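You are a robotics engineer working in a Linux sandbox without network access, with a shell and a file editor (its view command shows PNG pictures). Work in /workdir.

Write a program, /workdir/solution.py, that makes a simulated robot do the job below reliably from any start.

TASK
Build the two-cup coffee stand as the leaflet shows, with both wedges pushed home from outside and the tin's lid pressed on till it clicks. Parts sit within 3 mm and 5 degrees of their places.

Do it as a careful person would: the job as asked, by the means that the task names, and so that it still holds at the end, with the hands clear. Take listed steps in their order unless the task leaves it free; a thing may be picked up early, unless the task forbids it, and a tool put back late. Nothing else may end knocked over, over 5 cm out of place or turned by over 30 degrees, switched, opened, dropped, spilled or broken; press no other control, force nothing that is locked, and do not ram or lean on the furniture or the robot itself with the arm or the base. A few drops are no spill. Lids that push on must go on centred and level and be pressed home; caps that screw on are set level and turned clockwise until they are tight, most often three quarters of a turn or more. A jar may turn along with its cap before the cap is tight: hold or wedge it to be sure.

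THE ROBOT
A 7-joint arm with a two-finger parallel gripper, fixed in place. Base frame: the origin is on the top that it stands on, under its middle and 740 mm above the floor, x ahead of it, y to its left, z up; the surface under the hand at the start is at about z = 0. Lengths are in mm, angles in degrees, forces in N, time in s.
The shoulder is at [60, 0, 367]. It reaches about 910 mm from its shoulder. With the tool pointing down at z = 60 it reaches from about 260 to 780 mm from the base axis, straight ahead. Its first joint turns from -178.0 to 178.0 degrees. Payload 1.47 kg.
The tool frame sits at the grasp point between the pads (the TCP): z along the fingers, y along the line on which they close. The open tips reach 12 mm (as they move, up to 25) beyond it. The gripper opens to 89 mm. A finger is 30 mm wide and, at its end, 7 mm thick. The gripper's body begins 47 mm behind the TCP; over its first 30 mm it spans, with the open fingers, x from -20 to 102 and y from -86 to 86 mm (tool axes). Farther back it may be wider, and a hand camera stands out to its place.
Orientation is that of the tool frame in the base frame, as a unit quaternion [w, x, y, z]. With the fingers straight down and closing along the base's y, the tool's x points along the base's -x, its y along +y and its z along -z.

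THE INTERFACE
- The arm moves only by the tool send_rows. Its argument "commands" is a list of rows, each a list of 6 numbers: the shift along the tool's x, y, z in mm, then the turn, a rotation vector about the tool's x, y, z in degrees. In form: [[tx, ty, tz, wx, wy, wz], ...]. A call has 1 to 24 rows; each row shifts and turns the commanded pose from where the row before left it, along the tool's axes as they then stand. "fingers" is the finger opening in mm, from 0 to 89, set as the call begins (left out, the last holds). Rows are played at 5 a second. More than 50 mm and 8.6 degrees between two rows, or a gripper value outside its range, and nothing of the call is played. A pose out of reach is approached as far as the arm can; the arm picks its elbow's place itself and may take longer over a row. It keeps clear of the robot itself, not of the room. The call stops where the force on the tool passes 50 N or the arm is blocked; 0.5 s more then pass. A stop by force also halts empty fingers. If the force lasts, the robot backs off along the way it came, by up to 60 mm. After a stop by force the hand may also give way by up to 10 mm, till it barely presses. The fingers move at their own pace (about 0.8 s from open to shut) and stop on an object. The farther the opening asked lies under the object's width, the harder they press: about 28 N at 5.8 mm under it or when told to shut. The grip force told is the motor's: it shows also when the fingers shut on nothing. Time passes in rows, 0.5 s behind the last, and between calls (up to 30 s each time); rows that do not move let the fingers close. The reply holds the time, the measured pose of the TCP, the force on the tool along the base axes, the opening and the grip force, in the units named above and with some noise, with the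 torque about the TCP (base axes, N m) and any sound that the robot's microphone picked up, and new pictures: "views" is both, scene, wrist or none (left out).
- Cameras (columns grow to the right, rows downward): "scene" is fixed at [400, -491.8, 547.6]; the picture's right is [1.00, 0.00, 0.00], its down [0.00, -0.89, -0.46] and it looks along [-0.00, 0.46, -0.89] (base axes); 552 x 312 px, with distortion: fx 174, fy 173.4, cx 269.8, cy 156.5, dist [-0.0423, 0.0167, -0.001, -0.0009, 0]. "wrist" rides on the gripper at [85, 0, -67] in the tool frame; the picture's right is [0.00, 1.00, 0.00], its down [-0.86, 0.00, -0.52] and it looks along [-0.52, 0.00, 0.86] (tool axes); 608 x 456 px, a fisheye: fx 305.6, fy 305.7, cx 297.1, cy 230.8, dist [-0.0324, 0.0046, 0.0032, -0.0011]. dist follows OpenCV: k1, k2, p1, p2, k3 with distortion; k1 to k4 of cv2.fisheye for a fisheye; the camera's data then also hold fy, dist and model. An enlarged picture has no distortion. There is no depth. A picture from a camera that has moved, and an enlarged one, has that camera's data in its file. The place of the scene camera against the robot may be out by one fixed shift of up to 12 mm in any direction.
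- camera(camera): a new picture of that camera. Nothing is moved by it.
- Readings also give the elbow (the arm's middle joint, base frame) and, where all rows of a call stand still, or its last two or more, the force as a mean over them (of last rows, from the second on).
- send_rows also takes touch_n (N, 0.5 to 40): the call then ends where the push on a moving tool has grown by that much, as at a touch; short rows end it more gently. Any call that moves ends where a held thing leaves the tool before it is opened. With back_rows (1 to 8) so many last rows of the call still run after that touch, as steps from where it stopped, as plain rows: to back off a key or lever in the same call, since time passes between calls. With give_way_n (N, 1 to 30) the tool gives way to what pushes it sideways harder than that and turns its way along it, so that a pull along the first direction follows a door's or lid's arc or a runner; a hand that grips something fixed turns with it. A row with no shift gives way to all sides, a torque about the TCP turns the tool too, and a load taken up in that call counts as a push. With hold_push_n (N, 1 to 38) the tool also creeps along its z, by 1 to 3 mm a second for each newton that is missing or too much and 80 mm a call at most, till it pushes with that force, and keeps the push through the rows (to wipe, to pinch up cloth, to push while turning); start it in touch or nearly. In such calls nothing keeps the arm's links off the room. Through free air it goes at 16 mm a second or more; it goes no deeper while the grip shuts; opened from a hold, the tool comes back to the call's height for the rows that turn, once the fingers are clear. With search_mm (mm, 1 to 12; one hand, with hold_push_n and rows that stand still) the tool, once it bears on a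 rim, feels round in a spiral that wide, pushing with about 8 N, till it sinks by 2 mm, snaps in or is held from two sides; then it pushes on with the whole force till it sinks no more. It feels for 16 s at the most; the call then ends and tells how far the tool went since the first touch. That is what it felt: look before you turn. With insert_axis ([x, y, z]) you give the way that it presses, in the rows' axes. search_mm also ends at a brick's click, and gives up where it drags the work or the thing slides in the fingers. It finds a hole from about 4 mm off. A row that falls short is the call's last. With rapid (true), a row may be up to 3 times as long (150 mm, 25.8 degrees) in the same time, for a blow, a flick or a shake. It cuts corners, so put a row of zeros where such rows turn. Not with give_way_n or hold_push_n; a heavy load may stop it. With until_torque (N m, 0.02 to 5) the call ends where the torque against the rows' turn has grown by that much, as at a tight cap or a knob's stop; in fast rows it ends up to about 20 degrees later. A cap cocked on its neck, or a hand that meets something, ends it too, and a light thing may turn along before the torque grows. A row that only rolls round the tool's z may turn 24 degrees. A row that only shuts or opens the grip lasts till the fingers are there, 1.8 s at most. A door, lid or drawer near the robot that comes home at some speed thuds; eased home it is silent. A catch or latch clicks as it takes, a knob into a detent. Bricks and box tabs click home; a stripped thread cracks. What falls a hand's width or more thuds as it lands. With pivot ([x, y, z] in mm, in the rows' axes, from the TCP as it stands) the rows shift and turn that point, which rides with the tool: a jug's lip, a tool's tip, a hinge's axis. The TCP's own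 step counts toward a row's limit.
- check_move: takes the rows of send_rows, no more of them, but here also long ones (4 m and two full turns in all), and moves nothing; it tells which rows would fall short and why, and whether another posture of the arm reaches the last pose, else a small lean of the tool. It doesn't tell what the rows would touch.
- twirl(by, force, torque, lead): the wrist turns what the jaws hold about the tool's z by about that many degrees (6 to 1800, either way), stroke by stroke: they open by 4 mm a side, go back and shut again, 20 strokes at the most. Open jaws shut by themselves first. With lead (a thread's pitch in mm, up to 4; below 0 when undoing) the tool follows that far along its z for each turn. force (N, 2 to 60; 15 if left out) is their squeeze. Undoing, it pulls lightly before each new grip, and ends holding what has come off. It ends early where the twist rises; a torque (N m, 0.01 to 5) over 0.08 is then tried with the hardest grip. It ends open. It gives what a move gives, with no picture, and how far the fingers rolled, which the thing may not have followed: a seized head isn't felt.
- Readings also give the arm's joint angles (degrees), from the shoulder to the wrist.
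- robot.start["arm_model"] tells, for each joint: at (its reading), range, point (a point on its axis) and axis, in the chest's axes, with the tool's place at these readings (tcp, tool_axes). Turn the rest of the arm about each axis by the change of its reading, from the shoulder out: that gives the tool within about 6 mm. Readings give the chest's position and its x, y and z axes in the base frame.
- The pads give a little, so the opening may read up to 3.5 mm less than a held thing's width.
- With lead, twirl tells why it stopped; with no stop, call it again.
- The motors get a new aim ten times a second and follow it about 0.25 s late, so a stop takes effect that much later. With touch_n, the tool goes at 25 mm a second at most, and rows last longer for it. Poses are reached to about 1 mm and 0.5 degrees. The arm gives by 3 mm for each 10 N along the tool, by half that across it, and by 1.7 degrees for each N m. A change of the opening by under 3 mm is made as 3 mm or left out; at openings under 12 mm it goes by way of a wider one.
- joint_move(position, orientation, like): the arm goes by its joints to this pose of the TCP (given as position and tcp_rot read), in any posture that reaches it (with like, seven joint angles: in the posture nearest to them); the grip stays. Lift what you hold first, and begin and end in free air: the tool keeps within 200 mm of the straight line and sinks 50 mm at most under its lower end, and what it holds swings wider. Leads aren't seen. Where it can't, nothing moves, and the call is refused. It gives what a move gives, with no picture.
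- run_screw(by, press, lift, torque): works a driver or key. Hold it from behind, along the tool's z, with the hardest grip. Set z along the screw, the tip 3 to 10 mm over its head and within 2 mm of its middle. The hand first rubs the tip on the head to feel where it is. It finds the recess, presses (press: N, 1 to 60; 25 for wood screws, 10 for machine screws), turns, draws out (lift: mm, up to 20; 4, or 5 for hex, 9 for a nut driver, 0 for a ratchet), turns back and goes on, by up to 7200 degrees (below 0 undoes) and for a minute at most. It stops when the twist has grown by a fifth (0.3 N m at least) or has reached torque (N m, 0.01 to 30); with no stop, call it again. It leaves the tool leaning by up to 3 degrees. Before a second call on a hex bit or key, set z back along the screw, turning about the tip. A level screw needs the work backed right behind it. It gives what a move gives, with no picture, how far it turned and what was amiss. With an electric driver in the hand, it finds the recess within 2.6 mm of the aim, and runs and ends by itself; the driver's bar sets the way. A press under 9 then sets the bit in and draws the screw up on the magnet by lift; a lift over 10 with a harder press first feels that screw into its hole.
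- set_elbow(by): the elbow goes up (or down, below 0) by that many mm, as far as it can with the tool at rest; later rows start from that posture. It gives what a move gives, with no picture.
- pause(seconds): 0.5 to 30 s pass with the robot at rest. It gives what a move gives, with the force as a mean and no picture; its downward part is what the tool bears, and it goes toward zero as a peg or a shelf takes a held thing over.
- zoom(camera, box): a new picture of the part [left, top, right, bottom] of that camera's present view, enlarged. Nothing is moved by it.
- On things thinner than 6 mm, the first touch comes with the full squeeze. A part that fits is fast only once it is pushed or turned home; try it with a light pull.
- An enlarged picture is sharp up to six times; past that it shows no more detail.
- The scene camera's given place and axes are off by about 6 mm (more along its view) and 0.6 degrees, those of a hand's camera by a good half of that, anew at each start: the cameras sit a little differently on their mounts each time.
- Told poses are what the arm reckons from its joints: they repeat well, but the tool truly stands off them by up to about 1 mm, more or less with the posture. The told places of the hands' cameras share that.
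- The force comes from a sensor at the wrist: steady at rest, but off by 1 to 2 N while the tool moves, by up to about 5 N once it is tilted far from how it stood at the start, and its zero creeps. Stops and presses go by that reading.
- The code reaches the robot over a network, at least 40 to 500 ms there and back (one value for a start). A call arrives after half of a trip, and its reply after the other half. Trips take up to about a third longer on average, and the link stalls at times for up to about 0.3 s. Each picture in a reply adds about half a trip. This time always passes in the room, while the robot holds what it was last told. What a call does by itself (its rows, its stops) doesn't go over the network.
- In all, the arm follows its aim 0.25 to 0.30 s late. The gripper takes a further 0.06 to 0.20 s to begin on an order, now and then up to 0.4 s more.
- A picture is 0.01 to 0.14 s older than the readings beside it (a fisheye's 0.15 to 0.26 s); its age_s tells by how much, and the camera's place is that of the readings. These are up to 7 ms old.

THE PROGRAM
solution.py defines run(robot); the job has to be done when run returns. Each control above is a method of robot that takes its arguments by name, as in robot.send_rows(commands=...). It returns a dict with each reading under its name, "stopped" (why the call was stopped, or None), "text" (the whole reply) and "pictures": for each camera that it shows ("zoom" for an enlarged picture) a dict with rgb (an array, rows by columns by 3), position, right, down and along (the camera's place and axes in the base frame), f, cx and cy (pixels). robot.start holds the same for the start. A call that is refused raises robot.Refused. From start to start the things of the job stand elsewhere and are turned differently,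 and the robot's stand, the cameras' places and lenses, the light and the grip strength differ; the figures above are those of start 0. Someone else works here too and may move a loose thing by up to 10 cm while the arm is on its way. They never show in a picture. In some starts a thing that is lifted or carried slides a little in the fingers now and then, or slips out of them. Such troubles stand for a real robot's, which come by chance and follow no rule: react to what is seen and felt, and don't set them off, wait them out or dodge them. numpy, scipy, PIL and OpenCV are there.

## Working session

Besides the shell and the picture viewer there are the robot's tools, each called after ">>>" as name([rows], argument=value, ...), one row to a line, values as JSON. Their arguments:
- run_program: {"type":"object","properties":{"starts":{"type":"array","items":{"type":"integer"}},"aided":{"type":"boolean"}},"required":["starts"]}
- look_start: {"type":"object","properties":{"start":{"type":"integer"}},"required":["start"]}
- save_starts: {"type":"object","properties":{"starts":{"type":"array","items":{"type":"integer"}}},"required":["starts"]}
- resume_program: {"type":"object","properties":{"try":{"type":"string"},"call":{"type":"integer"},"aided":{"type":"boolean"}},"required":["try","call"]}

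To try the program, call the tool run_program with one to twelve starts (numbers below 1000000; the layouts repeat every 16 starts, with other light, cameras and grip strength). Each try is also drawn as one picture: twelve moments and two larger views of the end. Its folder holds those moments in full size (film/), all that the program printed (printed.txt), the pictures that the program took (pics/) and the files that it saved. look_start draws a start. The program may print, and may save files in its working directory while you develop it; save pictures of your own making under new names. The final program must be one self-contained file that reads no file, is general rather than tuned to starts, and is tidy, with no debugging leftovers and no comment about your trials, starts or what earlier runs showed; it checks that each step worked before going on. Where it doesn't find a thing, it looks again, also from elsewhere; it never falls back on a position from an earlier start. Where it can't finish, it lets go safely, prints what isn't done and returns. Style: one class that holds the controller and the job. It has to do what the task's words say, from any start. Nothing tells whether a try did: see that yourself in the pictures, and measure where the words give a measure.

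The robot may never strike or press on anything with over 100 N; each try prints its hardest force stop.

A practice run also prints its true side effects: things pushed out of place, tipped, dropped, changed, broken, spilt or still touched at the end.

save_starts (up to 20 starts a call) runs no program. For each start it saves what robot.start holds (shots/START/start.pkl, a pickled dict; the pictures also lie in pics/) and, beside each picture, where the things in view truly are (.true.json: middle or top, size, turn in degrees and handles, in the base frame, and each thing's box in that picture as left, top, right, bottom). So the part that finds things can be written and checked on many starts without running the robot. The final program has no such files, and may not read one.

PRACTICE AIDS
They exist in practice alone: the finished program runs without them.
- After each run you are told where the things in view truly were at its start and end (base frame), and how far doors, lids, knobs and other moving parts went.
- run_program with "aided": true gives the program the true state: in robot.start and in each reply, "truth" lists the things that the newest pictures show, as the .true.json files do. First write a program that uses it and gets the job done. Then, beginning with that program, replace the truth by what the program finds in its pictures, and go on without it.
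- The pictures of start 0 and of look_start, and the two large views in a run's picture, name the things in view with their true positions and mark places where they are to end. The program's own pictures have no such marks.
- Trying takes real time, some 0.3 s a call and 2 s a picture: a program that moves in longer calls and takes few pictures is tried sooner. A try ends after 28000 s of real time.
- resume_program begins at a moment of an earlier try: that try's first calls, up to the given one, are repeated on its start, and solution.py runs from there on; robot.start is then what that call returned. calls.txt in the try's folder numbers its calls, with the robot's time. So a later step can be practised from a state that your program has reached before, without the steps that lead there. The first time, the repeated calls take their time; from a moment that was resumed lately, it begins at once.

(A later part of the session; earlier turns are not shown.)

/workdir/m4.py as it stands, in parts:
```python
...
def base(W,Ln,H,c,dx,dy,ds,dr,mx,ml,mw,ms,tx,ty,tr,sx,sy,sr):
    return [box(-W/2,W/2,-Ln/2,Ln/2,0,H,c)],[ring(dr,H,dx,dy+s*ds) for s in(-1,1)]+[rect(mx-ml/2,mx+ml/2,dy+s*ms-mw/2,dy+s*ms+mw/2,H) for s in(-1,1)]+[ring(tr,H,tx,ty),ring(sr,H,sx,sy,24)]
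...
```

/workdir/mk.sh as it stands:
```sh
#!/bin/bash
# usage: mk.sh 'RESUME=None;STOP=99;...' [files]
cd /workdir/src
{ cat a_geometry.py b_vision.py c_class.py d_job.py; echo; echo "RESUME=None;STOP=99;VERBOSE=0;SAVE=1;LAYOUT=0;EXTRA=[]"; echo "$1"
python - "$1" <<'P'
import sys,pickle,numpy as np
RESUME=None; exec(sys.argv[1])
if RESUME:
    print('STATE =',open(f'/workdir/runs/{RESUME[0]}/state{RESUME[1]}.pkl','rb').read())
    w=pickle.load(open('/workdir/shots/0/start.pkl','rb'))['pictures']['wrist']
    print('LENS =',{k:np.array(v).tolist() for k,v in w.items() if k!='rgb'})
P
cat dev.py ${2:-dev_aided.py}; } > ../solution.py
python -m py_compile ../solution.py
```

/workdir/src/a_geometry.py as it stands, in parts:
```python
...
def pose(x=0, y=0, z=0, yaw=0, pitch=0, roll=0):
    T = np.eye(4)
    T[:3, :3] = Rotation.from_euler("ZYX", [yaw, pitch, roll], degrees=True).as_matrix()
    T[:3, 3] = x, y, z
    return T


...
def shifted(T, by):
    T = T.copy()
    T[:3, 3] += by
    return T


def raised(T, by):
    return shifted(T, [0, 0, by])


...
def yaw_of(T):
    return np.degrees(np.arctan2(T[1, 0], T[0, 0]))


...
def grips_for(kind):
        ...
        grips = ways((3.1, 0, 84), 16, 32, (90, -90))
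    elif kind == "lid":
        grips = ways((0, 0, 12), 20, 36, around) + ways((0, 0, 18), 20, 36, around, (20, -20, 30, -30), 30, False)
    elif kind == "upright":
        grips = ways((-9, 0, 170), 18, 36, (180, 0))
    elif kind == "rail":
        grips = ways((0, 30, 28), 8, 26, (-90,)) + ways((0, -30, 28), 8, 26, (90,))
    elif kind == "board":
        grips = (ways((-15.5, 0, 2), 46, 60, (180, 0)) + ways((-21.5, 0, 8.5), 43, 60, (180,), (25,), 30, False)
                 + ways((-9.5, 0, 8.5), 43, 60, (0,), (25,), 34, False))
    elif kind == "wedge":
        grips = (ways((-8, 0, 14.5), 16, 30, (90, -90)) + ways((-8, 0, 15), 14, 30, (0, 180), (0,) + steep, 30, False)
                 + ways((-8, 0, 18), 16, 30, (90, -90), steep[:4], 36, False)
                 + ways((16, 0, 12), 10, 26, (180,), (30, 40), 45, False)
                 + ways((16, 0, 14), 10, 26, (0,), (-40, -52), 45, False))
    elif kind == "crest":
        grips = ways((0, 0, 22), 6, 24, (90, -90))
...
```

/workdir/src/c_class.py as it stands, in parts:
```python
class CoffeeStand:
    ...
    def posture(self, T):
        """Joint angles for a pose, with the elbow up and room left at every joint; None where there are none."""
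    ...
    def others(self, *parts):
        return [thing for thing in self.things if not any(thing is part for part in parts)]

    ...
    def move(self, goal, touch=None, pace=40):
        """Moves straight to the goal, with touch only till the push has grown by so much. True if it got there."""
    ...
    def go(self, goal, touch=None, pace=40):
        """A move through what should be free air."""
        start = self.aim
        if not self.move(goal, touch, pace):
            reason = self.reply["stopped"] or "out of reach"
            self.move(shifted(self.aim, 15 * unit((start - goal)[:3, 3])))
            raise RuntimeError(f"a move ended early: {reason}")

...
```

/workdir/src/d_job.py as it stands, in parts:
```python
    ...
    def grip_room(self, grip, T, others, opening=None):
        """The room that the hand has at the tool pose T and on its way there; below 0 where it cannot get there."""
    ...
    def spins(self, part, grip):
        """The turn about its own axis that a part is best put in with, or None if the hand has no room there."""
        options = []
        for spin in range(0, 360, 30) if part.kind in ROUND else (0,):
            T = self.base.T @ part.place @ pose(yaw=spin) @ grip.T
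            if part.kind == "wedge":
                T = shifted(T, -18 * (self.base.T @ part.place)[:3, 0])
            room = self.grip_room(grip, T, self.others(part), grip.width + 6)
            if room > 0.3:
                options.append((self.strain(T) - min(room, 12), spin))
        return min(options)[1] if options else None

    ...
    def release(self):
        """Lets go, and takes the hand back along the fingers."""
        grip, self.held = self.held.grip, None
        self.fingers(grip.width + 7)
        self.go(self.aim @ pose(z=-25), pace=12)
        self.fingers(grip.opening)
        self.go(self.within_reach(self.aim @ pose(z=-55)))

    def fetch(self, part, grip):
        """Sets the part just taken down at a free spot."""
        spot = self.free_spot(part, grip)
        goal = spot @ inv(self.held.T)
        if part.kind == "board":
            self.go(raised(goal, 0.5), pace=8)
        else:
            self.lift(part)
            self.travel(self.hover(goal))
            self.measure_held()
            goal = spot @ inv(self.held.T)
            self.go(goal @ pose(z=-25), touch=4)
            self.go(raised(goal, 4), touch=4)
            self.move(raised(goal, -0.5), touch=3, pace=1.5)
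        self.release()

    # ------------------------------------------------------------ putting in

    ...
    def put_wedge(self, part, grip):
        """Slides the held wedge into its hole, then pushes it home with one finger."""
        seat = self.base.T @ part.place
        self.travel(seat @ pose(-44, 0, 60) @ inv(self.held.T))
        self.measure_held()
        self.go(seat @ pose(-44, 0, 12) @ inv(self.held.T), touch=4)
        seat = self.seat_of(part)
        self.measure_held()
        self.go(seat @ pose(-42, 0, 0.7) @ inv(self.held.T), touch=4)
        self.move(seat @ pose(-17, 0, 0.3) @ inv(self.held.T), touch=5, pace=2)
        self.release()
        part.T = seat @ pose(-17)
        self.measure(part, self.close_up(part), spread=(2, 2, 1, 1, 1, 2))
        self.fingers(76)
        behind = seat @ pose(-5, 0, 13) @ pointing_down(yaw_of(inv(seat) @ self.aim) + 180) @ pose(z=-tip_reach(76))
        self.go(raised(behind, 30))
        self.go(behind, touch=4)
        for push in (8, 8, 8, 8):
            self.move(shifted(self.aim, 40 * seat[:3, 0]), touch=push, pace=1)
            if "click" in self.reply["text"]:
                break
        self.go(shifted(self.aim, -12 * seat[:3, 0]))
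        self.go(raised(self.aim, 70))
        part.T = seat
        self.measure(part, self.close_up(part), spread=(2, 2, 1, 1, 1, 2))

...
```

```bash
cd /workdir && cut -c1-200 runs/016_start0/printed.txt | head -50
```

```text
   #379 t537.7 send_ {'fingers': 26.0} p[352.4, -186.9, 273.4] F[0.0, 0.0, 0.1] w26.0/0.0 q[-32, -20, -1, 146, 0, 54, -122]  
== 11 board: call 379 t 537.7 cpu 1
 grip board #2 lean 25 yaw 167 spin None room 25.0
   #380 t539.2 send_ {'fingers': 60.0} p[352.4, -186.9, 273.4] F[0.0, 0.0, 0.1] w60.0/0.1 q[-32, -20, -1, 146, 0, 54, -122]  
   #381 t540.4 send_ {} p[352.7, -186.2, 295.4] F[-0.2, -0.1, 0.1] w60.0/0.0 q[-31, -22, -1, 144, 0, 58, -122]  
   #382 t544.1 joint {} p[250.0, 69.4, 295.3] F[0.0, -0.1, 0.3] w60.0/0.2 q[8, -32, 0, 151, 10, 85, 19]  
   #383 t546.0 send_ {} p[249.9, 68.9, 107.6] F[0.1, -0.2, 0.8] w60.0/0.3 q[10, -2, 2, 163, 15, 43, 11]  
 v85 board ok 0.75 at [227.1   74.82  -0.   -13.14  -0.    -0.  ] d [ 1.11  0.08 -0.   -0.   -0.   -0.14] (0.4s)
   #386 t550.1 send_ {'touch_n': 4} p[226.3, 74.5, 53.9] F[0.0, -0.1, 0.3] w60.0/0.1 q[11, 11, 5, 165, 24, 28, 6]  
   #387 t552.0 send_ {'touch_n': 4} p[216.3, 76.7, 31.4] F[-0.2, -0.1, 0.2] w60.0/0.0 q[10, 17, 8, 165, 29, 22, 2]  
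 v86 board ok 0.85 at [227.49  74.65  -0.   -13.2   -0.    -0.  ] d [ 0.42 -0.08 -0.   -0.   -0.   -0.07] (0.1s)
   #389 t554.4 send_ {'fingers': 0.0} p[215.4, 76.9, 33.8] F[-2.8, 0.3, 12.5] w39.5/26.7 q[10, 16, 8, 165, 29, 23, 2]  
 spot [280.  100.    0.   -3.2   0.    0. ] 0.1
   #390 t557.0 send_ {} p[266.6, 99.8, 35.9] F[-2.2, -1.2, 5.7] w36.9/26.9 q[16, 20, 4, 154, 17, 30, 7]  
   #391 t559.0 send_ {'fingers': 50.0} p[266.6, 99.8, 35.8] F[-0.1, -0.3, 0.3] w49.6/0.0 q[16, 20, 4, 154, 17, 30, 7]  
   #392 t560.6 send_ {} p[278.6, 99.8, 57.1] F[0.0, -0.1, 0.1] w49.6/0.1 q[16, 16, 3, 154, 15, 35, 8]  
   #393 t562.1 send_ {'fingers': 60.0} p[278.5, 99.8, 57.0] F[-0.1, -0.1, 0.1] w59.7/0.1 q[16, 16, 3, 154, 15, 35, 8]  
   #394 t563.4 send_ {} p[301.7, 98.7, 107.2] F[-0.1, 0.0, 0.4] w59.7/0.0 q[16, 7, 1, 151, 11, 46, 10]  
 grip board #0 lean 0 yaw 177 spin 0 room 25.0
   #395 t564.5 send_ {'fingers': 60.0} p[301.8, 98.7, 107.3] F[0.0, 0.0, 0.3] w59.7/0.0 q[16, 7, 1, 151, 11, 46, 10]  
   #396 t566.5 send_ {} p[301.4, 99.0, 295.1] F[-0.1, -0.2, 0.0] w59.7/0.1 q[15, -19, 0, 140, 8, 83, 16]  
   #397 t567.9 joint {} p[277.1, 106.8, 294.6] F[0.1, -0.2, 0.4] w59.7/0.1 q[26, -47, 0, 160, 0, 67, 30]  
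   #398 t569.9 send_ {} p[277.0, 106.5, 113.3] F[0.1, -0.2, 0.3] w59.7/0.0 q[25, -12, 2, 174, 0, 18, 30]  
 v87 board ok 0.52 at [282.12  98.3    2.03  -3.18   0.31  -0.14] d [ 3.48 -0.54  0.02 -0.   -0.    0.11] (0.3s)
   #401 t574.0 send_ {'touch_n': 4} p[266.6, 99.3, 53.1] F[0.0, -0.2, 0.3] w59.7/0.0 q[27, 10, -3, 174, -5, -4, 33]  
   #402 t575.9 send_ {'touch_n': 4} p[266.8, 99.1, 28.2] F[0.0, -0.4, 0.2] w59.7/0.1 q[28, 19, -3, 172, -5, -11, 32]  
 v88 board ok 0.55 at [282.19  98.37   2.03  -3.14   0.31  -0.14] d [ 0.06  0.08  0.   -0.   -0.    0.04] (0.1s)
   #404 t578.3 send_ {'fingers': 0.0} p[266.3, 99.2, 28.3] F[0.6, -0.3, 0.1] w45.6/27.8 q[28, 19, -3, 172, -5, -11, 32]  
   #405 t579.6 send_ {} p[266.9, 98.8, 40.3] F[0.1, -0.3, -2.5] w45.6/27.5 q[27, 14, -3, 173, -5, -7, 32]  
   #406 t581.1 send_ {} p[280.0, 105.7, 100.2] F[0.1, -0.4, -2.9] w45.6/28.1 q[23, -7, 3, 174, 1, 13, 28]  
   #407 t583.0 send_ {} p[280.1, 105.7, 291.7] F[0.0, -0.2, -3.0] w45.6/27.3 q[26, -46, 0, 160, 0, 66, 29]  
   #408 t585.5 joint {} p[296.8, -215.9, 302.3] F[0.1, -0.1, -2.9] w45.6/27.6 q[-41, -28, -2, 148, -1, 61, -42]  
 v89 held board ok 0.95 at [ 313.19 -215.65  274.73    0.29    0.06    0.3 ] d [ 0.37  1.37  0.09  0.2  -0.11 -0.02] (0.4s)
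   #410 t588.2 send_ {'touch_n': 4} p[296.3, -215.6, 273.4] F[0.0, -0.3, -2.7] w45.6/27.7 q[-40, -26, -2, 151, -1, 55, -42]  
 v90 held board ok 0.94 at [ 312.73 -215.28  245.42    0.28   -0.06    0.3 ] d [ 0.02  0.45  0.07  0.    0.01 -0.13] (0.4s)
   #412 t589.9 send_ {'touch_n': 6} p[296.0, -215.5, 268.6] F[0.0, -0.4, -2.6] w45.6/27.0 q[-40, -26, -2, 152, -1, 54, -42]  
   #413 t591.0 send_ {'touch_n': 6} p[296.0, -215.6, 265.5] F[0.0, -0.3, -2.7] w45.6/26.9 q[-40, -25, -2, 152, -1, 54, -42]  
   #414 t592.1 send_ {'touch_n': 6} p[296.3, -215.6, 263.5] F[-0.2, -0.1, -2.7] w45.6/27.2 q[-40, -25, -2, 152, -1, 53, -42]  
   #415 t593.3 send_ {'touch_n': 6} p[296.1, -215.8, 261.3] F[0.2, -0.3, -2.8] w45.6/27.4 q[-40, -25, -2, 152, -1, 53, -42]  
   #416 t597.0 send_ {'touch_n': 4} p[296.2, -216.0, 216.0] F[-0.3, 0.6, -0.7] w45.6/27.6 q[-40, -19, -2, 156, -2, 43, -41]  
  before press [ 0.04 -0.37 -1.32  0.19  0.05 -0.05] (15,) {}
   #417 t598.8 send_ {'touch_n': 15} p[296.3, -216.6, 216.1] F[0.3, 0.0, -2.2] w45.6/26.8 q[-40, -19, -2, 156, -2, 43, -41] stopped in row 6: the force on the tool changed by as much as was asked; th 
  after press [ 0.14 -0.97 -1.22  0.19  0.05 -0.05]
   #418 t600.2 send_ {'fingers': 53.0} p[296.3, -216.8, 216.1] F[0.1, -0.1, 0.1] w53.2/0.0 q[-40, -19, -2, 156, -2, 43, -41]  
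   #419 t601.7 send_ {} p[296.1, -216.7, 240.9] F[0.0, -0.2, 0.0] w53.6/0.0 q[-40, -22, -2, 154, -2, 48, -41]  
   #420 t603.0 send_ {'fingers': 60.0} p[296.1, -216.7, 240.8] F[0.1, -0.3, -0.1] w59.7/0.0 q[-40, -22, -2, 154, -2, 48, -41]  
   #421 t604.3 send_ {} p[296.2, -215.7, 296.4] F[-0.2, -0.2, -0.1] w59.7/0.2 q[-40, -28, -2, 148, -2, 59, -41]  
 v91 board ok 0.87 at [ 312.55 -215.73  187.89    0.16    0.21    0.01] d [ 0.01 -0.22 -1.41  0.01  0.21  0.18] (0.4s)
   #423 t606.1 send_ {'fingers': 59.7} p[296.1, -215.7, 296.2] F[-0.2, -0.2, 0.0] w59.7/0.1 q[-40, -28, -2, 148, -2, 59, -41]  
== end: call 423 t 606.1 cpu 3
```

View /workdir/runs/016_start0/film.png

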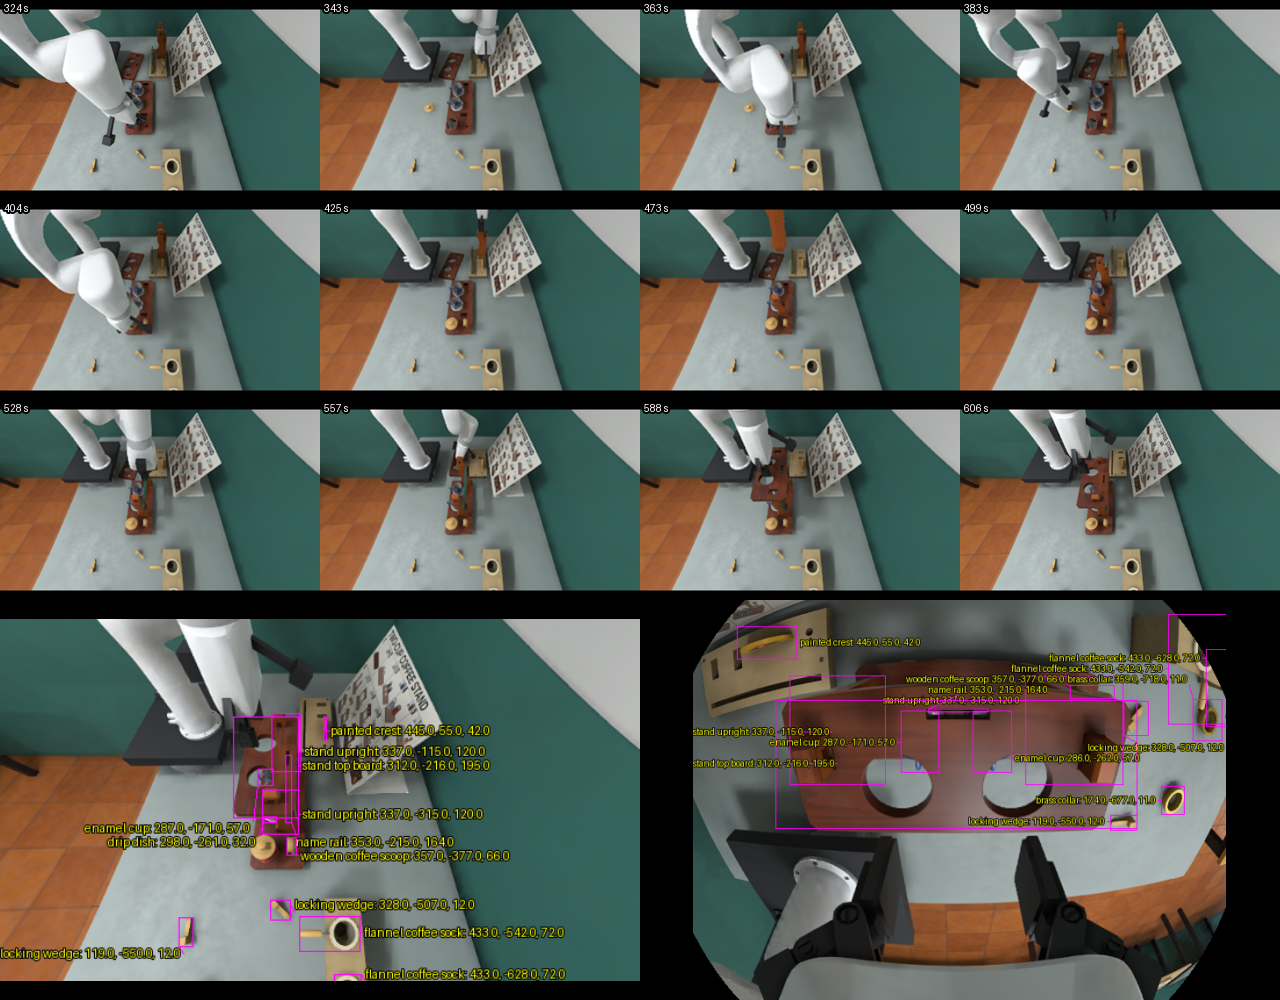

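```bash
cd /workdir && ls tmp pics | head -80; ./mk.sh 'STOP=13;RESUME=("016_start0",423);VERBOSE=1'
```

```text
pics:

tmp:
a.png
b.png
core.py
hand.png
leaf.png
s.png
w.png
```

>>> resume_program(try="016_start0", call=423, aided=true)

```text
start 0: the program ran to its end; ended at 624 s after 12 calls; force stops 0; side effects: cf wedge0 is still touched; picture: runs/017_start0/film.png
truly, at the start (base frame, mm): drip dish middle [319.0, -499.0, 8.0], turned -92.0 degrees; enamel cup middle [89.0, -437.0, 29.0], turned -98.0 degrees; stand upright middle [440.0, 195.0, 116.0], turned -90.0 degrees; locking wedge middle [166.0, -117.0, 12.0], turned -71.0 degrees; brass collar middle [174.0, -677.0, 11.0], turned -53.0 degrees; flannel coffee sock middle [433.0, -542.0, 72.0], turned -90.0 degrees; drip dish middle [320.0, -595.0, 8.0], turned -90.0 degrees; enamel cup middle [221.0, -531.0, 29.0], turned -107.0 degrees; stand upright middle [440.0, 130.0, 116.0], turned -90.0 degrees; locking wedge middle [204.0, -253.0, 12.0], turned 97.0 degrees; brass collar middle [359.0, -718.0, 11.0], turned -63.0 degrees; flannel coffee sock middle [433.0, -628.0, 72.0], turned -90.0 degrees; name rail middle [375.0, 95.0, 36.0], turned -90.0 degrees; stand top board middle [226.0, 75.0, 7.0], turned -103.0 degrees; painted crest middle [445.0, 55.0, 42.0], turned -90.0 degrees; wooden coffee scoop middle [448.0, -17.0, 62.0], turned -90.0 degrees
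truly, at the end (base frame, mm): drip dish middle [298.0, -170.0, 32.0], turned 30.0 degrees; enamel cup middle [287.0, -171.0, 57.0], turned -90.0 degrees; stand upright middle [337.0, -115.0, 120.0], turned -90.0 degrees; locking wedge middle [328.0, -507.0, 84.0], turned -41.0 degrees; brass collar middle [174.0, -677.0, 11.0], turned -53.0 degrees; flannel coffee sock middle [433.0, -542.0, 72.0], turned -90.0 degrees; drip dish middle [298.0, -261.0, 32.0], turned -91.0 degrees; enamel cup middle [286.0, -262.0, 57.0], turned -90.0 degrees; stand upright middle [337.0, -315.0, 120.0], turned -90.0 degrees; locking wedge middle [119.0, -550.0, 12.0], turned 97.0 degrees; brass collar middle [359.0, -718.0, 11.0], turned -63.0 degrees; flannel coffee sock middle [433.0, -628.0, 72.0], turned -90.0 degrees; name rail middle [353.0, -215.0, 164.0], turned -90.0 degrees; stand top board middle [312.0, -216.0, 195.0], turned -90.0 degrees; painted crest middle [445.0, 55.0, 42.0], turned -90.0 degrees; wooden coffee scoop middle [357.0, -377.0, 66.0], turned -90.0 degrees
   #424 t607.2 send_ {'fingers': 59.7} p[296.1, -215.8, 296.3] F[0.0, -0.2, 0.0] w59.7/0.0 q[-40, -28, -2, 148, -2, 59, -41]  
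== 12 wedge: call 424 t 607.2 cpu 0
 grip wedge #0 lean 0 yaw 49 spin 0 room 19.2
   #425 t608.8 send_ {'fingers': 30.0} p[296.1, -215.8, 296.3] F[-0.1, -0.3, 0.1] w29.6/0.1 q[-40, -28, -2, 148, -2, 59, -41]  
   #426 t611.8 joint {} p[313.7, -495.3, 290.6] F[0.2, -0.4, 0.5] w29.6/0.0 q[-60, 18, -4, 100, 1, 62, 67]  
   #427 t613.7 send_ {} p[313.4, -495.4, 124.1] F[0.2, -0.2, 0.1] w29.6/0.1 q[-61, 33, -2, 108, 2, 39, 66]  
 v92 wedge ok 0.90 at [ 320.2  -500.48   -0.25  -41.38   -0.2     0.  ] d [ 0.24  0.33 -0.   -0.   -0.   -0.6 ] (0.1s)
   #430 t617.5 send_ {'touch_n': 4} p[314.8, -495.4, 64.5] F[0.0, -0.2, 0.1] w29.6/0.1 q[-60, 40, -3, 107, 3, 33, 66]  
   #431 t619.5 send_ {'touch_n': 4} p[314.3, -495.5, 39.8] F[0.2, -0.2, 0.0] w29.6/0.1 q[-60, 44, -3, 106, 4, 30, 66]  
 v93 wedge ok 0.84 at [ 320.47 -500.11   -0.25  -41.61   -0.2     0.  ] d [-0.04  0.46  0.   -0.   -0.   -0.23] (0.0s)
   #433 t621.3 send_ {'fingers': 0.0} p[314.3, -495.5, 39.8] F[0.3, -0.2, 0.1] w16.0/27.8 q[-60, 44, -3, 106, 4, 30, 66]  
   #434 t622.6 send_ {} p[313.9, -495.2, 51.3] F[0.1, -0.3, 0.0] w16.0/27.8 q[-61, 42, -1, 107, 2, 31, 67]  
   #435 t624.1 send_ {} p[314.6, -495.3, 111.9] F[0.0, -0.4, -0.1] w16.0/27.8 q[-61, 34, -2, 108, 2, 38, 67]  
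Traceback (most recent call last):
  File "solution.py", line 1144, in run
    try: d.build()
         ~~~~~~~^^
  File "solution.py", line 1133, in build
    else: self.install(kind, place)
          ~~~~~~~~~~~~^^^^^^^^^^^^^
  File "solution.py", line 977, in install
    (self.put_wedge if kind == "wedge" else self.put)(part, grip)
    ~~~~~~~~~~~~~~~~~~~~~~~~~~~~~~~~~~~~~~~~~~~~~~~~~^^^^^^^^^^^^
  File "solution.py", line 942, in put_wedge
    self.travel(seat @ pose(-44, 0, 60) @ inv(self.held.T))
    ~~~~~~~~~~~^^^^^^^^^^^^^^^^^^^^^^^^^^^^^^^^^^^^^^^^^^^^
  File "solution.py", line 548, in travel
    raise RuntimeError("a pose is out of reach")
RuntimeError: a pose is out of reach
```

View /workdir/tmp/leaf.png

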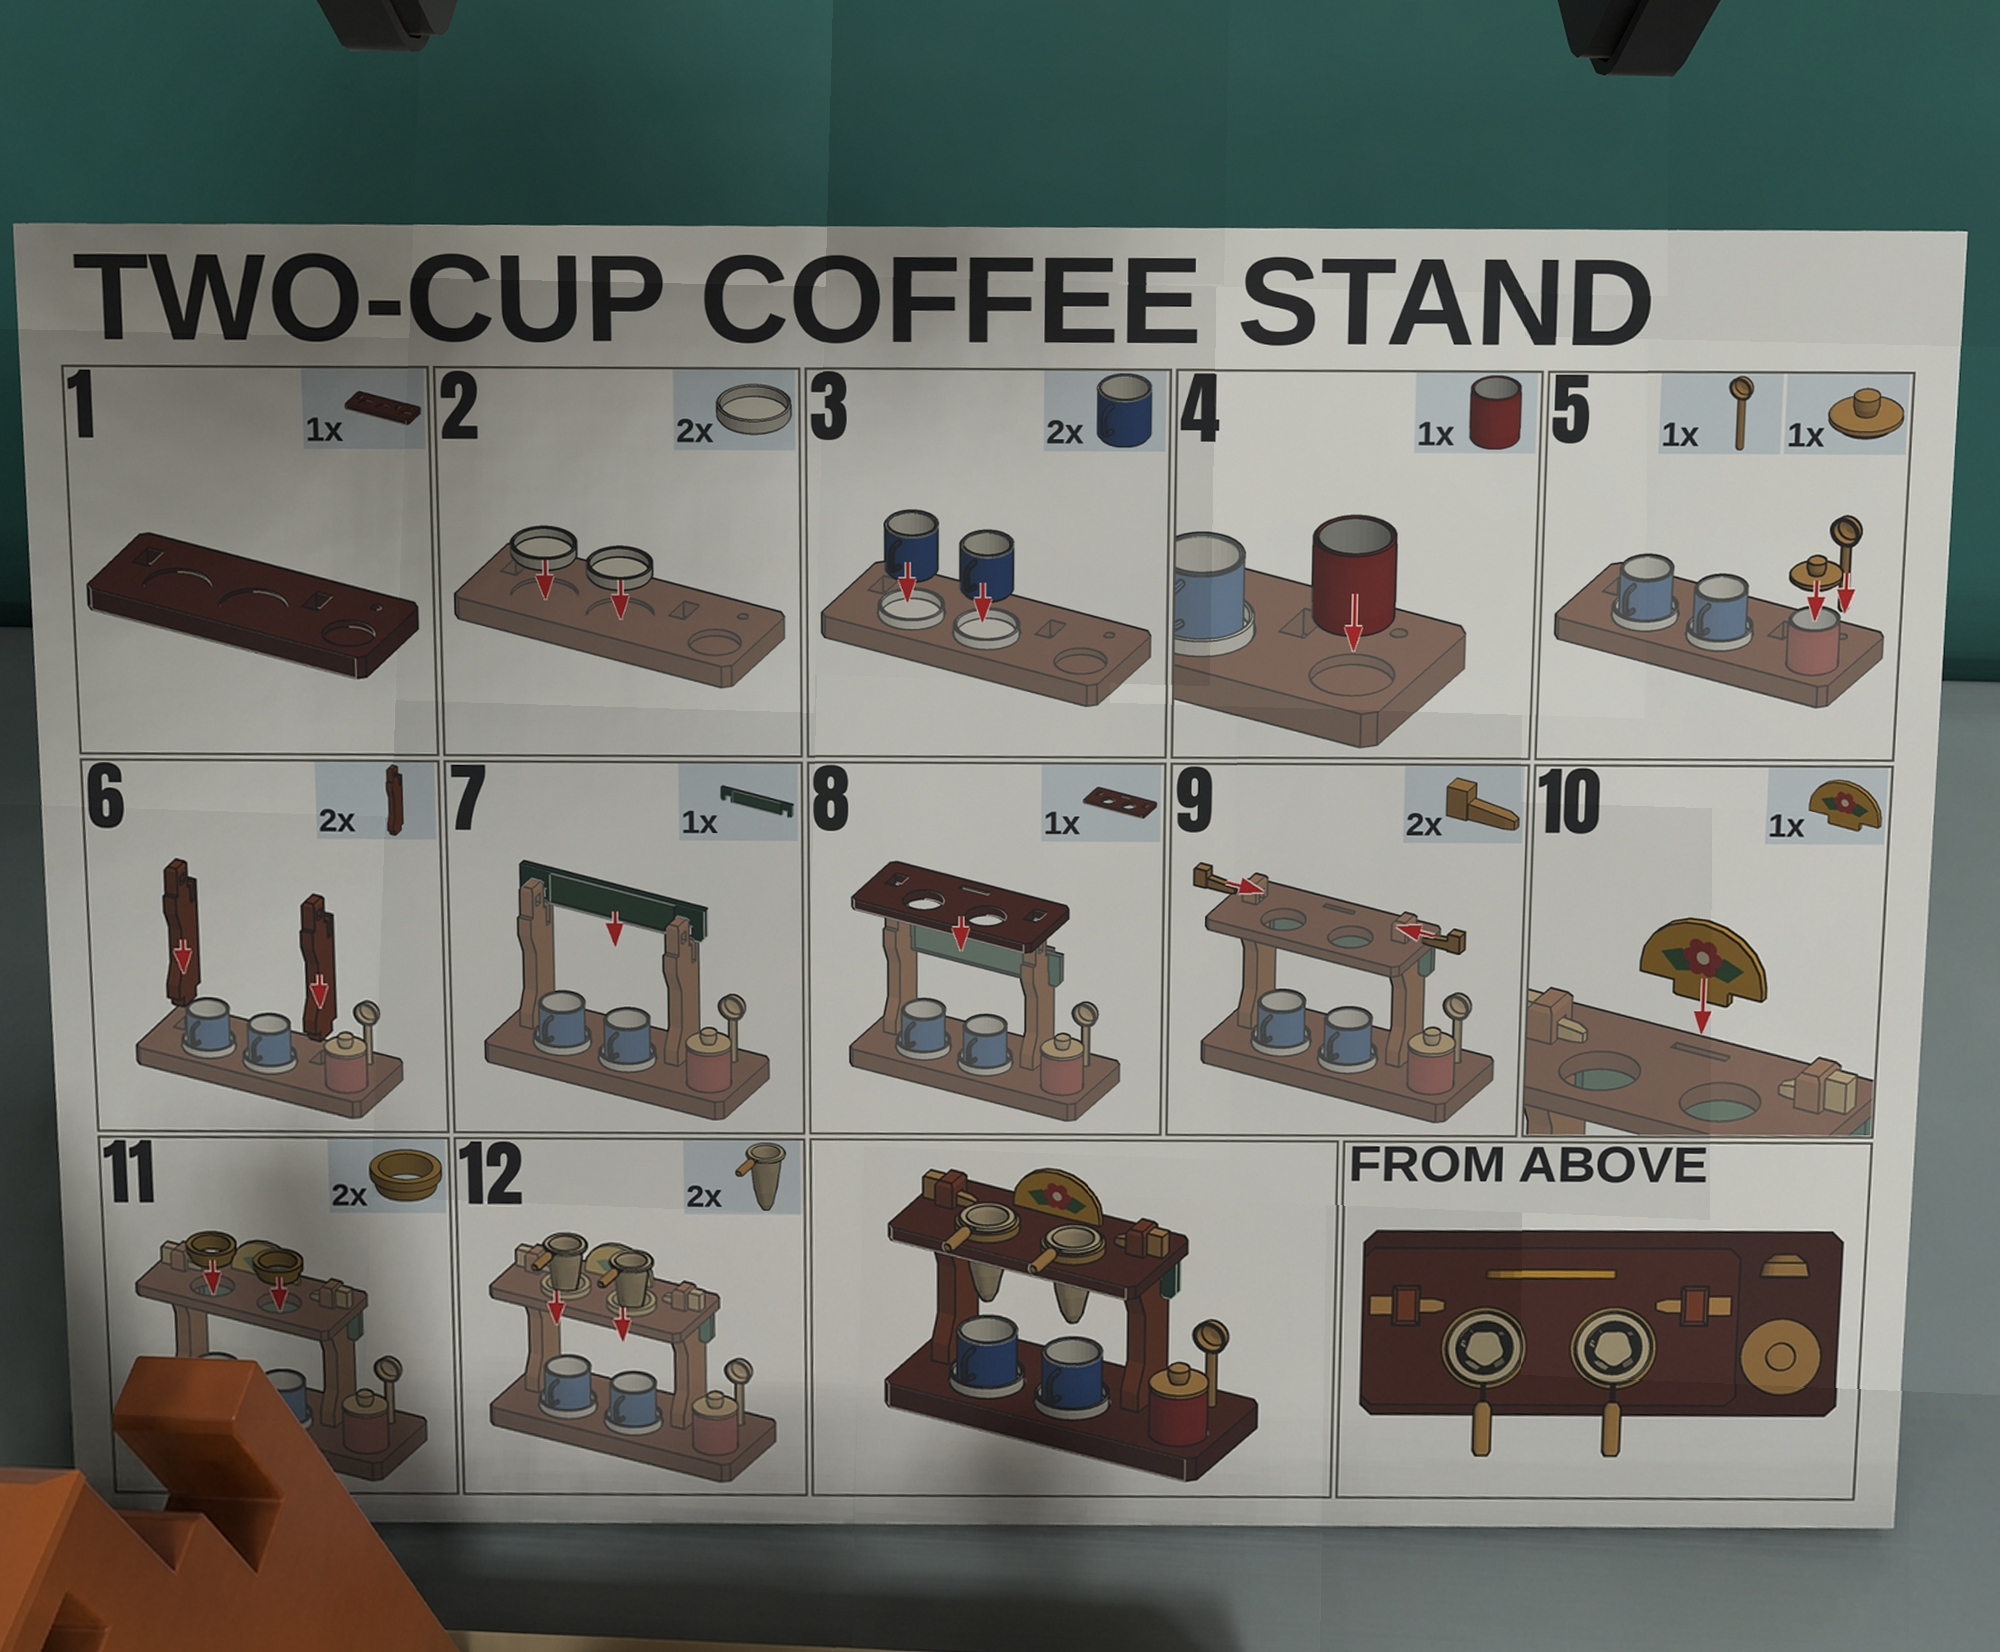

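```bash
cd /workdir && cat offline.py; cat tools.py
```

```text
import sys,time,glob,json,pickle,os
src=''.join(open(f'/workdir/src/{f}').read() for f in ('a_geometry.py','b_vision.py','c_class.py','d_job.py'))
open('/workdir/tmp/core.py','w').write(src); sys.path.insert(0,'/workdir/tmp')
from core import *
import tools
np.set_printoptions(precision=2,suppress=True,linewidth=200)
def six(T): return np.r_[T[:3, 3], Rotation.from_matrix(T[:3, :3]).as_euler("ZYX", degrees=True)]
def layout(s):
    c=CoffeeStand(Record(start=tools.load(s))); L=100*(s==5); F={}
    for f in glob.glob(f'/workdir/shots/{s}/pics/*.true.json'):
        for t in json.load(open(f))['things']: F[(t['name'],tuple(t['centre']))]=t
    c.base=c.thing('base',pose(315,-250+L,BASE_TOP)); c.things.append(c.base)
    for t in F.values():
        kind=[k for k in SHAPES if t["name"].split()[-1]==k]
        if not kind or kind[0]=='base': continue
        kind=kind[0]; T=pose(*t["centre"][:2],0,t["yaw"]+(0 if kind=="wedge" else 90))@pose(*(-SHAPES[kind].middle*[1,1,0]))
        T[2,3]={"scoop":5,"upright":22.5,"rail":12,"crest":24.5,"sock":110}.get(kind,0)
        c.things.append(c.thing(kind,T,T[2,3]==0))
    c.things+=[c.thing("parts rack",pose(375,95+L,12)),c.thing("sock rack",pose(460,-585+L,110))]
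    c.map_table(); return c
def simulate(c,verbose=True):
    out=[]
    def take(part,to_place):
        for _ in range(3):
            try:
                g=c.choose_grip(part,set(),to_place)
                if g.spin is None:
                    room=c.grip_room(g,part.T@g.T,c.others(part)); t=time.time()
                    part.T=c.free_spot(part,g); out.append(f'{part.kind}[#{g.number} l{g.lean} r{room:.0f}->{part.T[0,3]:.0f},{part.T[1,3]:.0f} {time.time()-t:.0f}s]')
                    if not to_place: return
                else:
                    room=c.grip_room(g,part.T@g.T,c.others(part))
                    if g.lean or room<8 or (g.number and part.kind not in ROUND): out.append(f'{part.kind}(#{g.number} l{g.lean} r{room:.0f})')
                    part.T=c.base.T@part.place; return
            except RuntimeError as e:
                out.append(f'!!{e} {part.T[:2,3].round()}')
                if to_place: part.T=c.base.T@part.place
                return
    for n,(kind,place) in enumerate(STEPS):
        if n==2:
            for w in [t for t in c.things if t.kind=='wedge']: take(w,False)
        parts=[t for t in c.things if t.kind==kind and t.place is None]
        if not parts: c.things.append(c.thing(kind,c.base.T@place)); c.things[-1].place=place; continue
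        part=min(parts,key=lambda t:norm((t.T-c.base.T@place)[:2,3])); part.place=place; take(part,True)
    return ' '.join(out)
if __name__=='__main__':
    for s in range(16):
        t=time.time(); print(s,simulate(layout(s)),f'{time.time()-t:.0f}s',flush=True)
import pickle, json, numpy as np, cv2
def load(s): return pickle.load(open(f'/workdir/shots/{s}/start.pkl','rb'))
def truth(s):
    return json.load(open(f'/workdir/shots/{s}/pics/000_wrist.true.json'))['things']
def montage(ims, cols, path, scale=1.0):
    ims=[cv2.resize(i,None,fx=scale,fy=scale,interpolation=cv2.INTER_AREA if scale<1 else cv2.INTER_CUBIC) if scale!=1 else i for i in ims]
    h=max(i.shape[0] for i in ims); w=max(i.shape[1] for i in ims)
    rows=(len(ims)+cols-1)//cols
    out=np.zeros((rows*h,cols*w,3),np.uint8)
    for k,i in enumerate(ims):
        if i.ndim==2: i=np.dstack([i]*3)
        out[(k//cols)*h:(k//cols)*h+i.shape[0],(k%cols)*w:(k%cols)*w+i.shape[1]]=i
    cv2.imwrite(path,out[...,::-1])
def pk(path): return pickle.load(open(path,'rb'))
def proj(p,P):
    P=np.asarray(P,float)-p['position']
    x,y,z=P@p['right'],P@p['down'],P@p['along']
    if p.get('model')=='fisheye':
        r=np.hypot(x,y)+1e-9; th=np.arctan2(r,z); k=p['dist']
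        td=th*(1+k[0]*th**2+k[1]*th**4+k[2]*th**6+k[3]*th**8)
        return np.stack([p['f']*td*x/r+p['cx'],p['fy']*td*y/r+p['cy']],-1)
    x=x/z;y=y/z
    if p.get('model')=='radial':
        k=p['dist']; r2=x*x+y*y; g=1+k[0]*r2+k[1]*r2**2+k[4]*r2**3
        x,y=x*g+2*k[2]*x*y+k[3]*(r2+2*x*x),y*g+k[2]*(r2+2*y*y)+2*k[3]*x*y
    return np.stack([p['f']*x+p['cx'],p.get('fy',p['f'])*y+p['cy']],-1)
def ray(p,uv):
    uv=np.asarray(uv,float)
    x=(uv[...,0]-p['cx'])/p['f']; y=(uv[...,1]-p['cy'])/p.get('fy',p['f'])
    if p.get('model')=='fisheye':
        td=np.hypot(x,y)+1e-9; th=td.copy(); k=p['dist']
        for _ in range(10): th=td/(1+k[0]*th**2+k[1]*th**4+k[2]*th**6+k[3]*th**8)
        x,y,z=x/td*np.sin(th),y/td*np.sin(th),np.cos(th)
    else: z=np.ones_like(x)
    d=x[...,None]*p['right']+y[...,None]*p['down']+z[...,None]*p['along']
    return d/np.linalg.norm(d,axis=-1,keepdims=True)
def hit(p,uv,z):
    d=ray(p,uv); return p['position']+d*((z-p['position'][2])/d[...,2])[...,None]
def plane(p,o,u,v,w,h,res):
    a,b=np.meshgrid(np.arange(int(w/res))*res,np.arange(int(h/res))*res)
    P=np.array(o,float)+a[...,None]*np.array(u,float)+b[...,None]*np.array(v,float)
    m=proj(p,P).astype(np.float32)
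    ok=(m[...,0]>=1)&(m[...,1]>=1)&(m[...,0]<p['rgb'].shape[1]-2)&(m[...,1]<p['rgb'].shape[0]-2)
    return cv2.remap(p['rgb'],m[...,0],m[...,1],cv2.INTER_CUBIC),ok
def stitch(ps,o,u,v,w,h,res):
    out=None
    for p in ps:
        im,ok=plane(p,o,u,v,w,h,res)
        if out is None: out=im*0
        out[ok]=im[ok]
    return out
def save(path,im): cv2.imwrite(path,im[...,::-1] if im.ndim==3 else im)
def grid(im,x0,y0,res,step=10,sx=1,sy=1,lab=2):
    im=im.copy(); ov=im.copy()
    for k in range(-100,100):
        u=int(round((k*step-x0)*sx/res)); v=int(round((k*step-y0)*sy/res))
        if 0<=u<im.shape[1]: cv2.line(ov,(u,0),(u,im.shape[0]),(0,255,255),1)
        if 0<=v<im.shape[0]: cv2.line(ov,(0,v),(im.shape[1],v),(0,255,255),1)
    im=cv2.addWeighted(im,0.8,ov,0.2,0)
    for k in range(-100,100,lab):
        u=int(round((k*step-x0)*sx/res)); v=int(round((k*step-y0)*sy/res))
        if 0<=u<im.shape[1]: cv2.putText(im,str(k*step),(u-12,12),0,0.4,(255,255,0),1)
        if 0<=v<im.shape[0]: cv2.putText(im,str(k*step),(0,v+4),0,0.4,(255,255,0),1)
    return im
def gam(a,g=0.7): return np.clip((a/255.)**g*255,0,255).astype(np.uint8)
```

```bash
cd /workdir && python - <<'E'
s=open('src/d_job.py').read()
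s=s.replace("""            if part.kind == "wedge":
                T = shifted(T, -18 * (self.base.T @ part.place)[:3, 0])
            room = self.grip_room(grip, T, self.others(part), grip.width + 6)
            if room > 0.3:
""","""            over = raised(T, 60)
            if part.kind == "wedge":
                T, over = (shifted(at, -back * (self.base.T @ part.place)[:3, 0]) for at, back in ((T, 18), (over, 50)))
            room = self.grip_room(grip, T, self.others(part), grip.width + 6)
            if room > 0.3 and self.posture(over) is not None:
""")
s=s.replace("""            self.go(raised(goal, 0.5), pace=8)
""","""            self.go(raised(goal, 0.5), pace=8)
""")
s=s.replace("""            self.move(raised(goal, -0.5), touch=3, pace=1.5)
        self.release()
""","""            self.move(raised(goal, -0.5), touch=3, pace=1.5)
        self.release()
        part.T = pose(*part.T[:2, 3], 0, yaw_of(part.T))
""")
s=s.replace('''if "click" in self.reply["text"]:''','''if self.reply.get("heard"):''')
open('src/d_job.py','w').write(s)
s=open('src/a_geometry.py').read()
s=s.replace("8.5), 43, 60","9.5), 41, 60")
open('src/a_geometry.py','w').write(s)
E
./mk.sh 'STOP=14;RESUME=("016_start0",423);VERBOSE=1'
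```

```text
(no output)
```

>>> resume_program(try="016_start0", call=423, aided=true)

```text
start 0: the program ran to its end; ended at 650 s after 30 calls; force stops 0; side effects: none; picture: runs/018_start0/film.png
truly, at the start (base frame, mm): drip dish middle [319.0, -499.0, 8.0], turned -92.0 degrees; enamel cup middle [89.0, -437.0, 29.0], turned -98.0 degrees; stand upright middle [440.0, 195.0, 116.0], turned -90.0 degrees; locking wedge middle [166.0, -117.0, 12.0], turned -71.0 degrees; brass collar middle [174.0, -677.0, 11.0], turned -53.0 degrees; flannel coffee sock middle [433.0, -542.0, 72.0], turned -90.0 degrees; drip dish middle [320.0, -595.0, 8.0], turned -90.0 degrees; enamel cup middle [221.0, -531.0, 29.0], turned -107.0 degrees; stand upright middle [440.0, 130.0, 116.0], turned -90.0 degrees; locking wedge middle [204.0, -253.0, 12.0], turned 97.0 degrees; brass collar middle [359.0, -718.0, 11.0], turned -63.0 degrees; flannel coffee sock middle [433.0, -628.0, 72.0], turned -90.0 degrees; name rail middle [375.0, 95.0, 36.0], turned -90.0 degrees; stand top board middle [226.0, 75.0, 7.0], turned -103.0 degrees; painted crest middle [445.0, 55.0, 42.0], turned -90.0 degrees; wooden coffee scoop middle [448.0, -17.0, 62.0], turned -90.0 degrees
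truly, at the end (base frame, mm): drip dish middle [298.0, -170.0, 32.0], turned 30.0 degrees; enamel cup middle [287.0, -171.0, 57.0], turned -90.0 degrees; stand upright middle [337.0, -115.0, 120.0], turned -90.0 degrees; locking wedge middle [328.0, -83.0, 214.0], turned -90.0 degrees; flannel coffee sock middle [433.0, -542.0, 72.0], turned -90.0 degrees; drip dish middle [298.0, -261.0, 32.0], turned -91.0 degrees; enamel cup middle [286.0, -262.0, 57.0], turned -90.0 degrees; stand upright middle [337.0, -315.0, 120.0], turned -90.0 degrees; locking wedge middle [119.0, -550.0, 12.0], turned 97.0 degrees; brass collar middle [359.0, -718.0, 11.0], turned -63.0 degrees; flannel coffee sock middle [433.0, -628.0, 72.0], turned -90.0 degrees; name rail middle [353.0, -215.0, 164.0], turned -90.0 degrees; stand top board middle [312.0, -216.0, 195.0], turned -90.0 degrees; painted crest middle [445.0, 55.0, 42.0], turned -90.0 degrees; wooden coffee scoop middle [357.0, -377.0, 66.0], turned -90.0 degrees; small coffee tin middle [290.0, -377.0, 51.0], turned -61.0 degrees
h_n': 4} p[328.0, -52.8, 254.5] F[0.3, 0.0, 0.1] w16.0/28.7 q[-11, -36, 0, 161, 0, 54, -11]  
 v95 upright ok 0.87 at [ 336.7  -115.23   27.22    0.11    0.26   -0.06] d [ 0.11 -0.02  0.   -0.   -0.    0.01] (0.0s)
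 v96 held wedge ok 0.81 at [328.33 -60.85 215.62 -89.89  -0.01  -0.39] d [ 0.44 -0.3  -0.01  0.05 -0.08  0.55] (0.1s)
   #443 t634.7 send_ {'touch_n': 4} p[327.7, -54.2, 242.5] F[0.0, -0.2, 0.0] w16.0/27.8 q[-11, -34, -1, 162, -1, 52, -11]  
   #444 t638.2 send_ {'touch_n': 5} p[327.9, -78.6, 243.4] F[0.1, 1.8, 0.9] w16.0/27.7 q[-13, -33, -4, 161, -2, 51, -14]  
   #445 t639.5 send_ {'fingers': 23.0} p[327.6, -78.5, 242.1] F[0.1, 0.1, 0.1] w23.2/0.9 q[-13, -33, -4, 161, -2, 51, -14]  
   #446 t641.1 send_ {} p[327.5, -79.3, 267.5] F[-0.1, -0.4, 0.0] w22.8/0.1 q[-13, -36, -4, 159, -2, 57, -14]  
   #447 t642.4 send_ {'fingers': 30.0} p[327.5, -79.3, 267.4] F[-0.1, -0.3, -0.1] w30.0/0.1 q[-13, -36, -4, 159, -2, 57, -14]  
   #448 t643.7 send_ {} p[327.4, -79.1, 322.5] F[0.1, -0.3, -0.1] w30.0/0.0 q[-13, -39, -3, 152, -2, 68, -14]  
 v97 wedge MISS 0.40 at [328.34 -85.41 202.58 -90.74  -0.41  -0.22] d [-1.66  0.01 -0.14  0.03 -0.35 -0.86] (0.1s)
   #450 t645.7 send_ {'fingers': 76.0} p[327.4, -79.1, 322.3] F[0.1, -0.2, 0.0] w76.4/0.1 q[-13, -39, -3, 152, -2, 67, -14]  
   #451 t647.0 send_ {} p[328.2, -99.2, 263.2] F[0.1, -0.1, 0.2] w76.4/0.1 q[-14, -33, -6, 158, -4, 56, -17]  
   #452 t649.1 send_ {'touch_n': 4} p[329.1, -99.5, 237.7] F[-0.1, 0.0, 0.6] w76.4/0.0 q[-14, -30, -6, 160, -4, 50, -17] stopped in row 2: the force on the tool changed by as much as was asked; th 
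   #453 t650.2 send_ {} p[328.5, -99.2, 252.4] F[0.2, -0.2, 0.1] w76.4/0.1 q[-14, -32, -6, 159, -4, 53, -17]  
Traceback (most recent call last):
  File "solution.py", line 1146, in run
    try: d.build()
         ~~~~~~~^^
  File "solution.py", line 1135, in build
    else: self.install(kind, place)
          ~~~~~~~~~~~~^^^^^^^^^^^^^
  File "solution.py", line 979, in install
    (self.put_wedge if kind == "wedge" else self.put)(part, grip)
    ~~~~~~~~~~~~~~~~~~~~~~~~~~~~~~~~~~~~~~~~~~~~~~~~~^^^^^^^^^^^^
  File "solution.py", line 957, in put_wedge
    self.go(behind, touch=4)
    ~~~~~~~^^^^^^^^^^^^^^^^^
  File "solution.py", line 524, in go
    raise RuntimeError(f"a move ended early: {reason}")
RuntimeError: a move ended early: stopped in row 2: the force on the tool changed by as much as was asked; the commanded pose now lies on the row's line, as far along as the tool got
```

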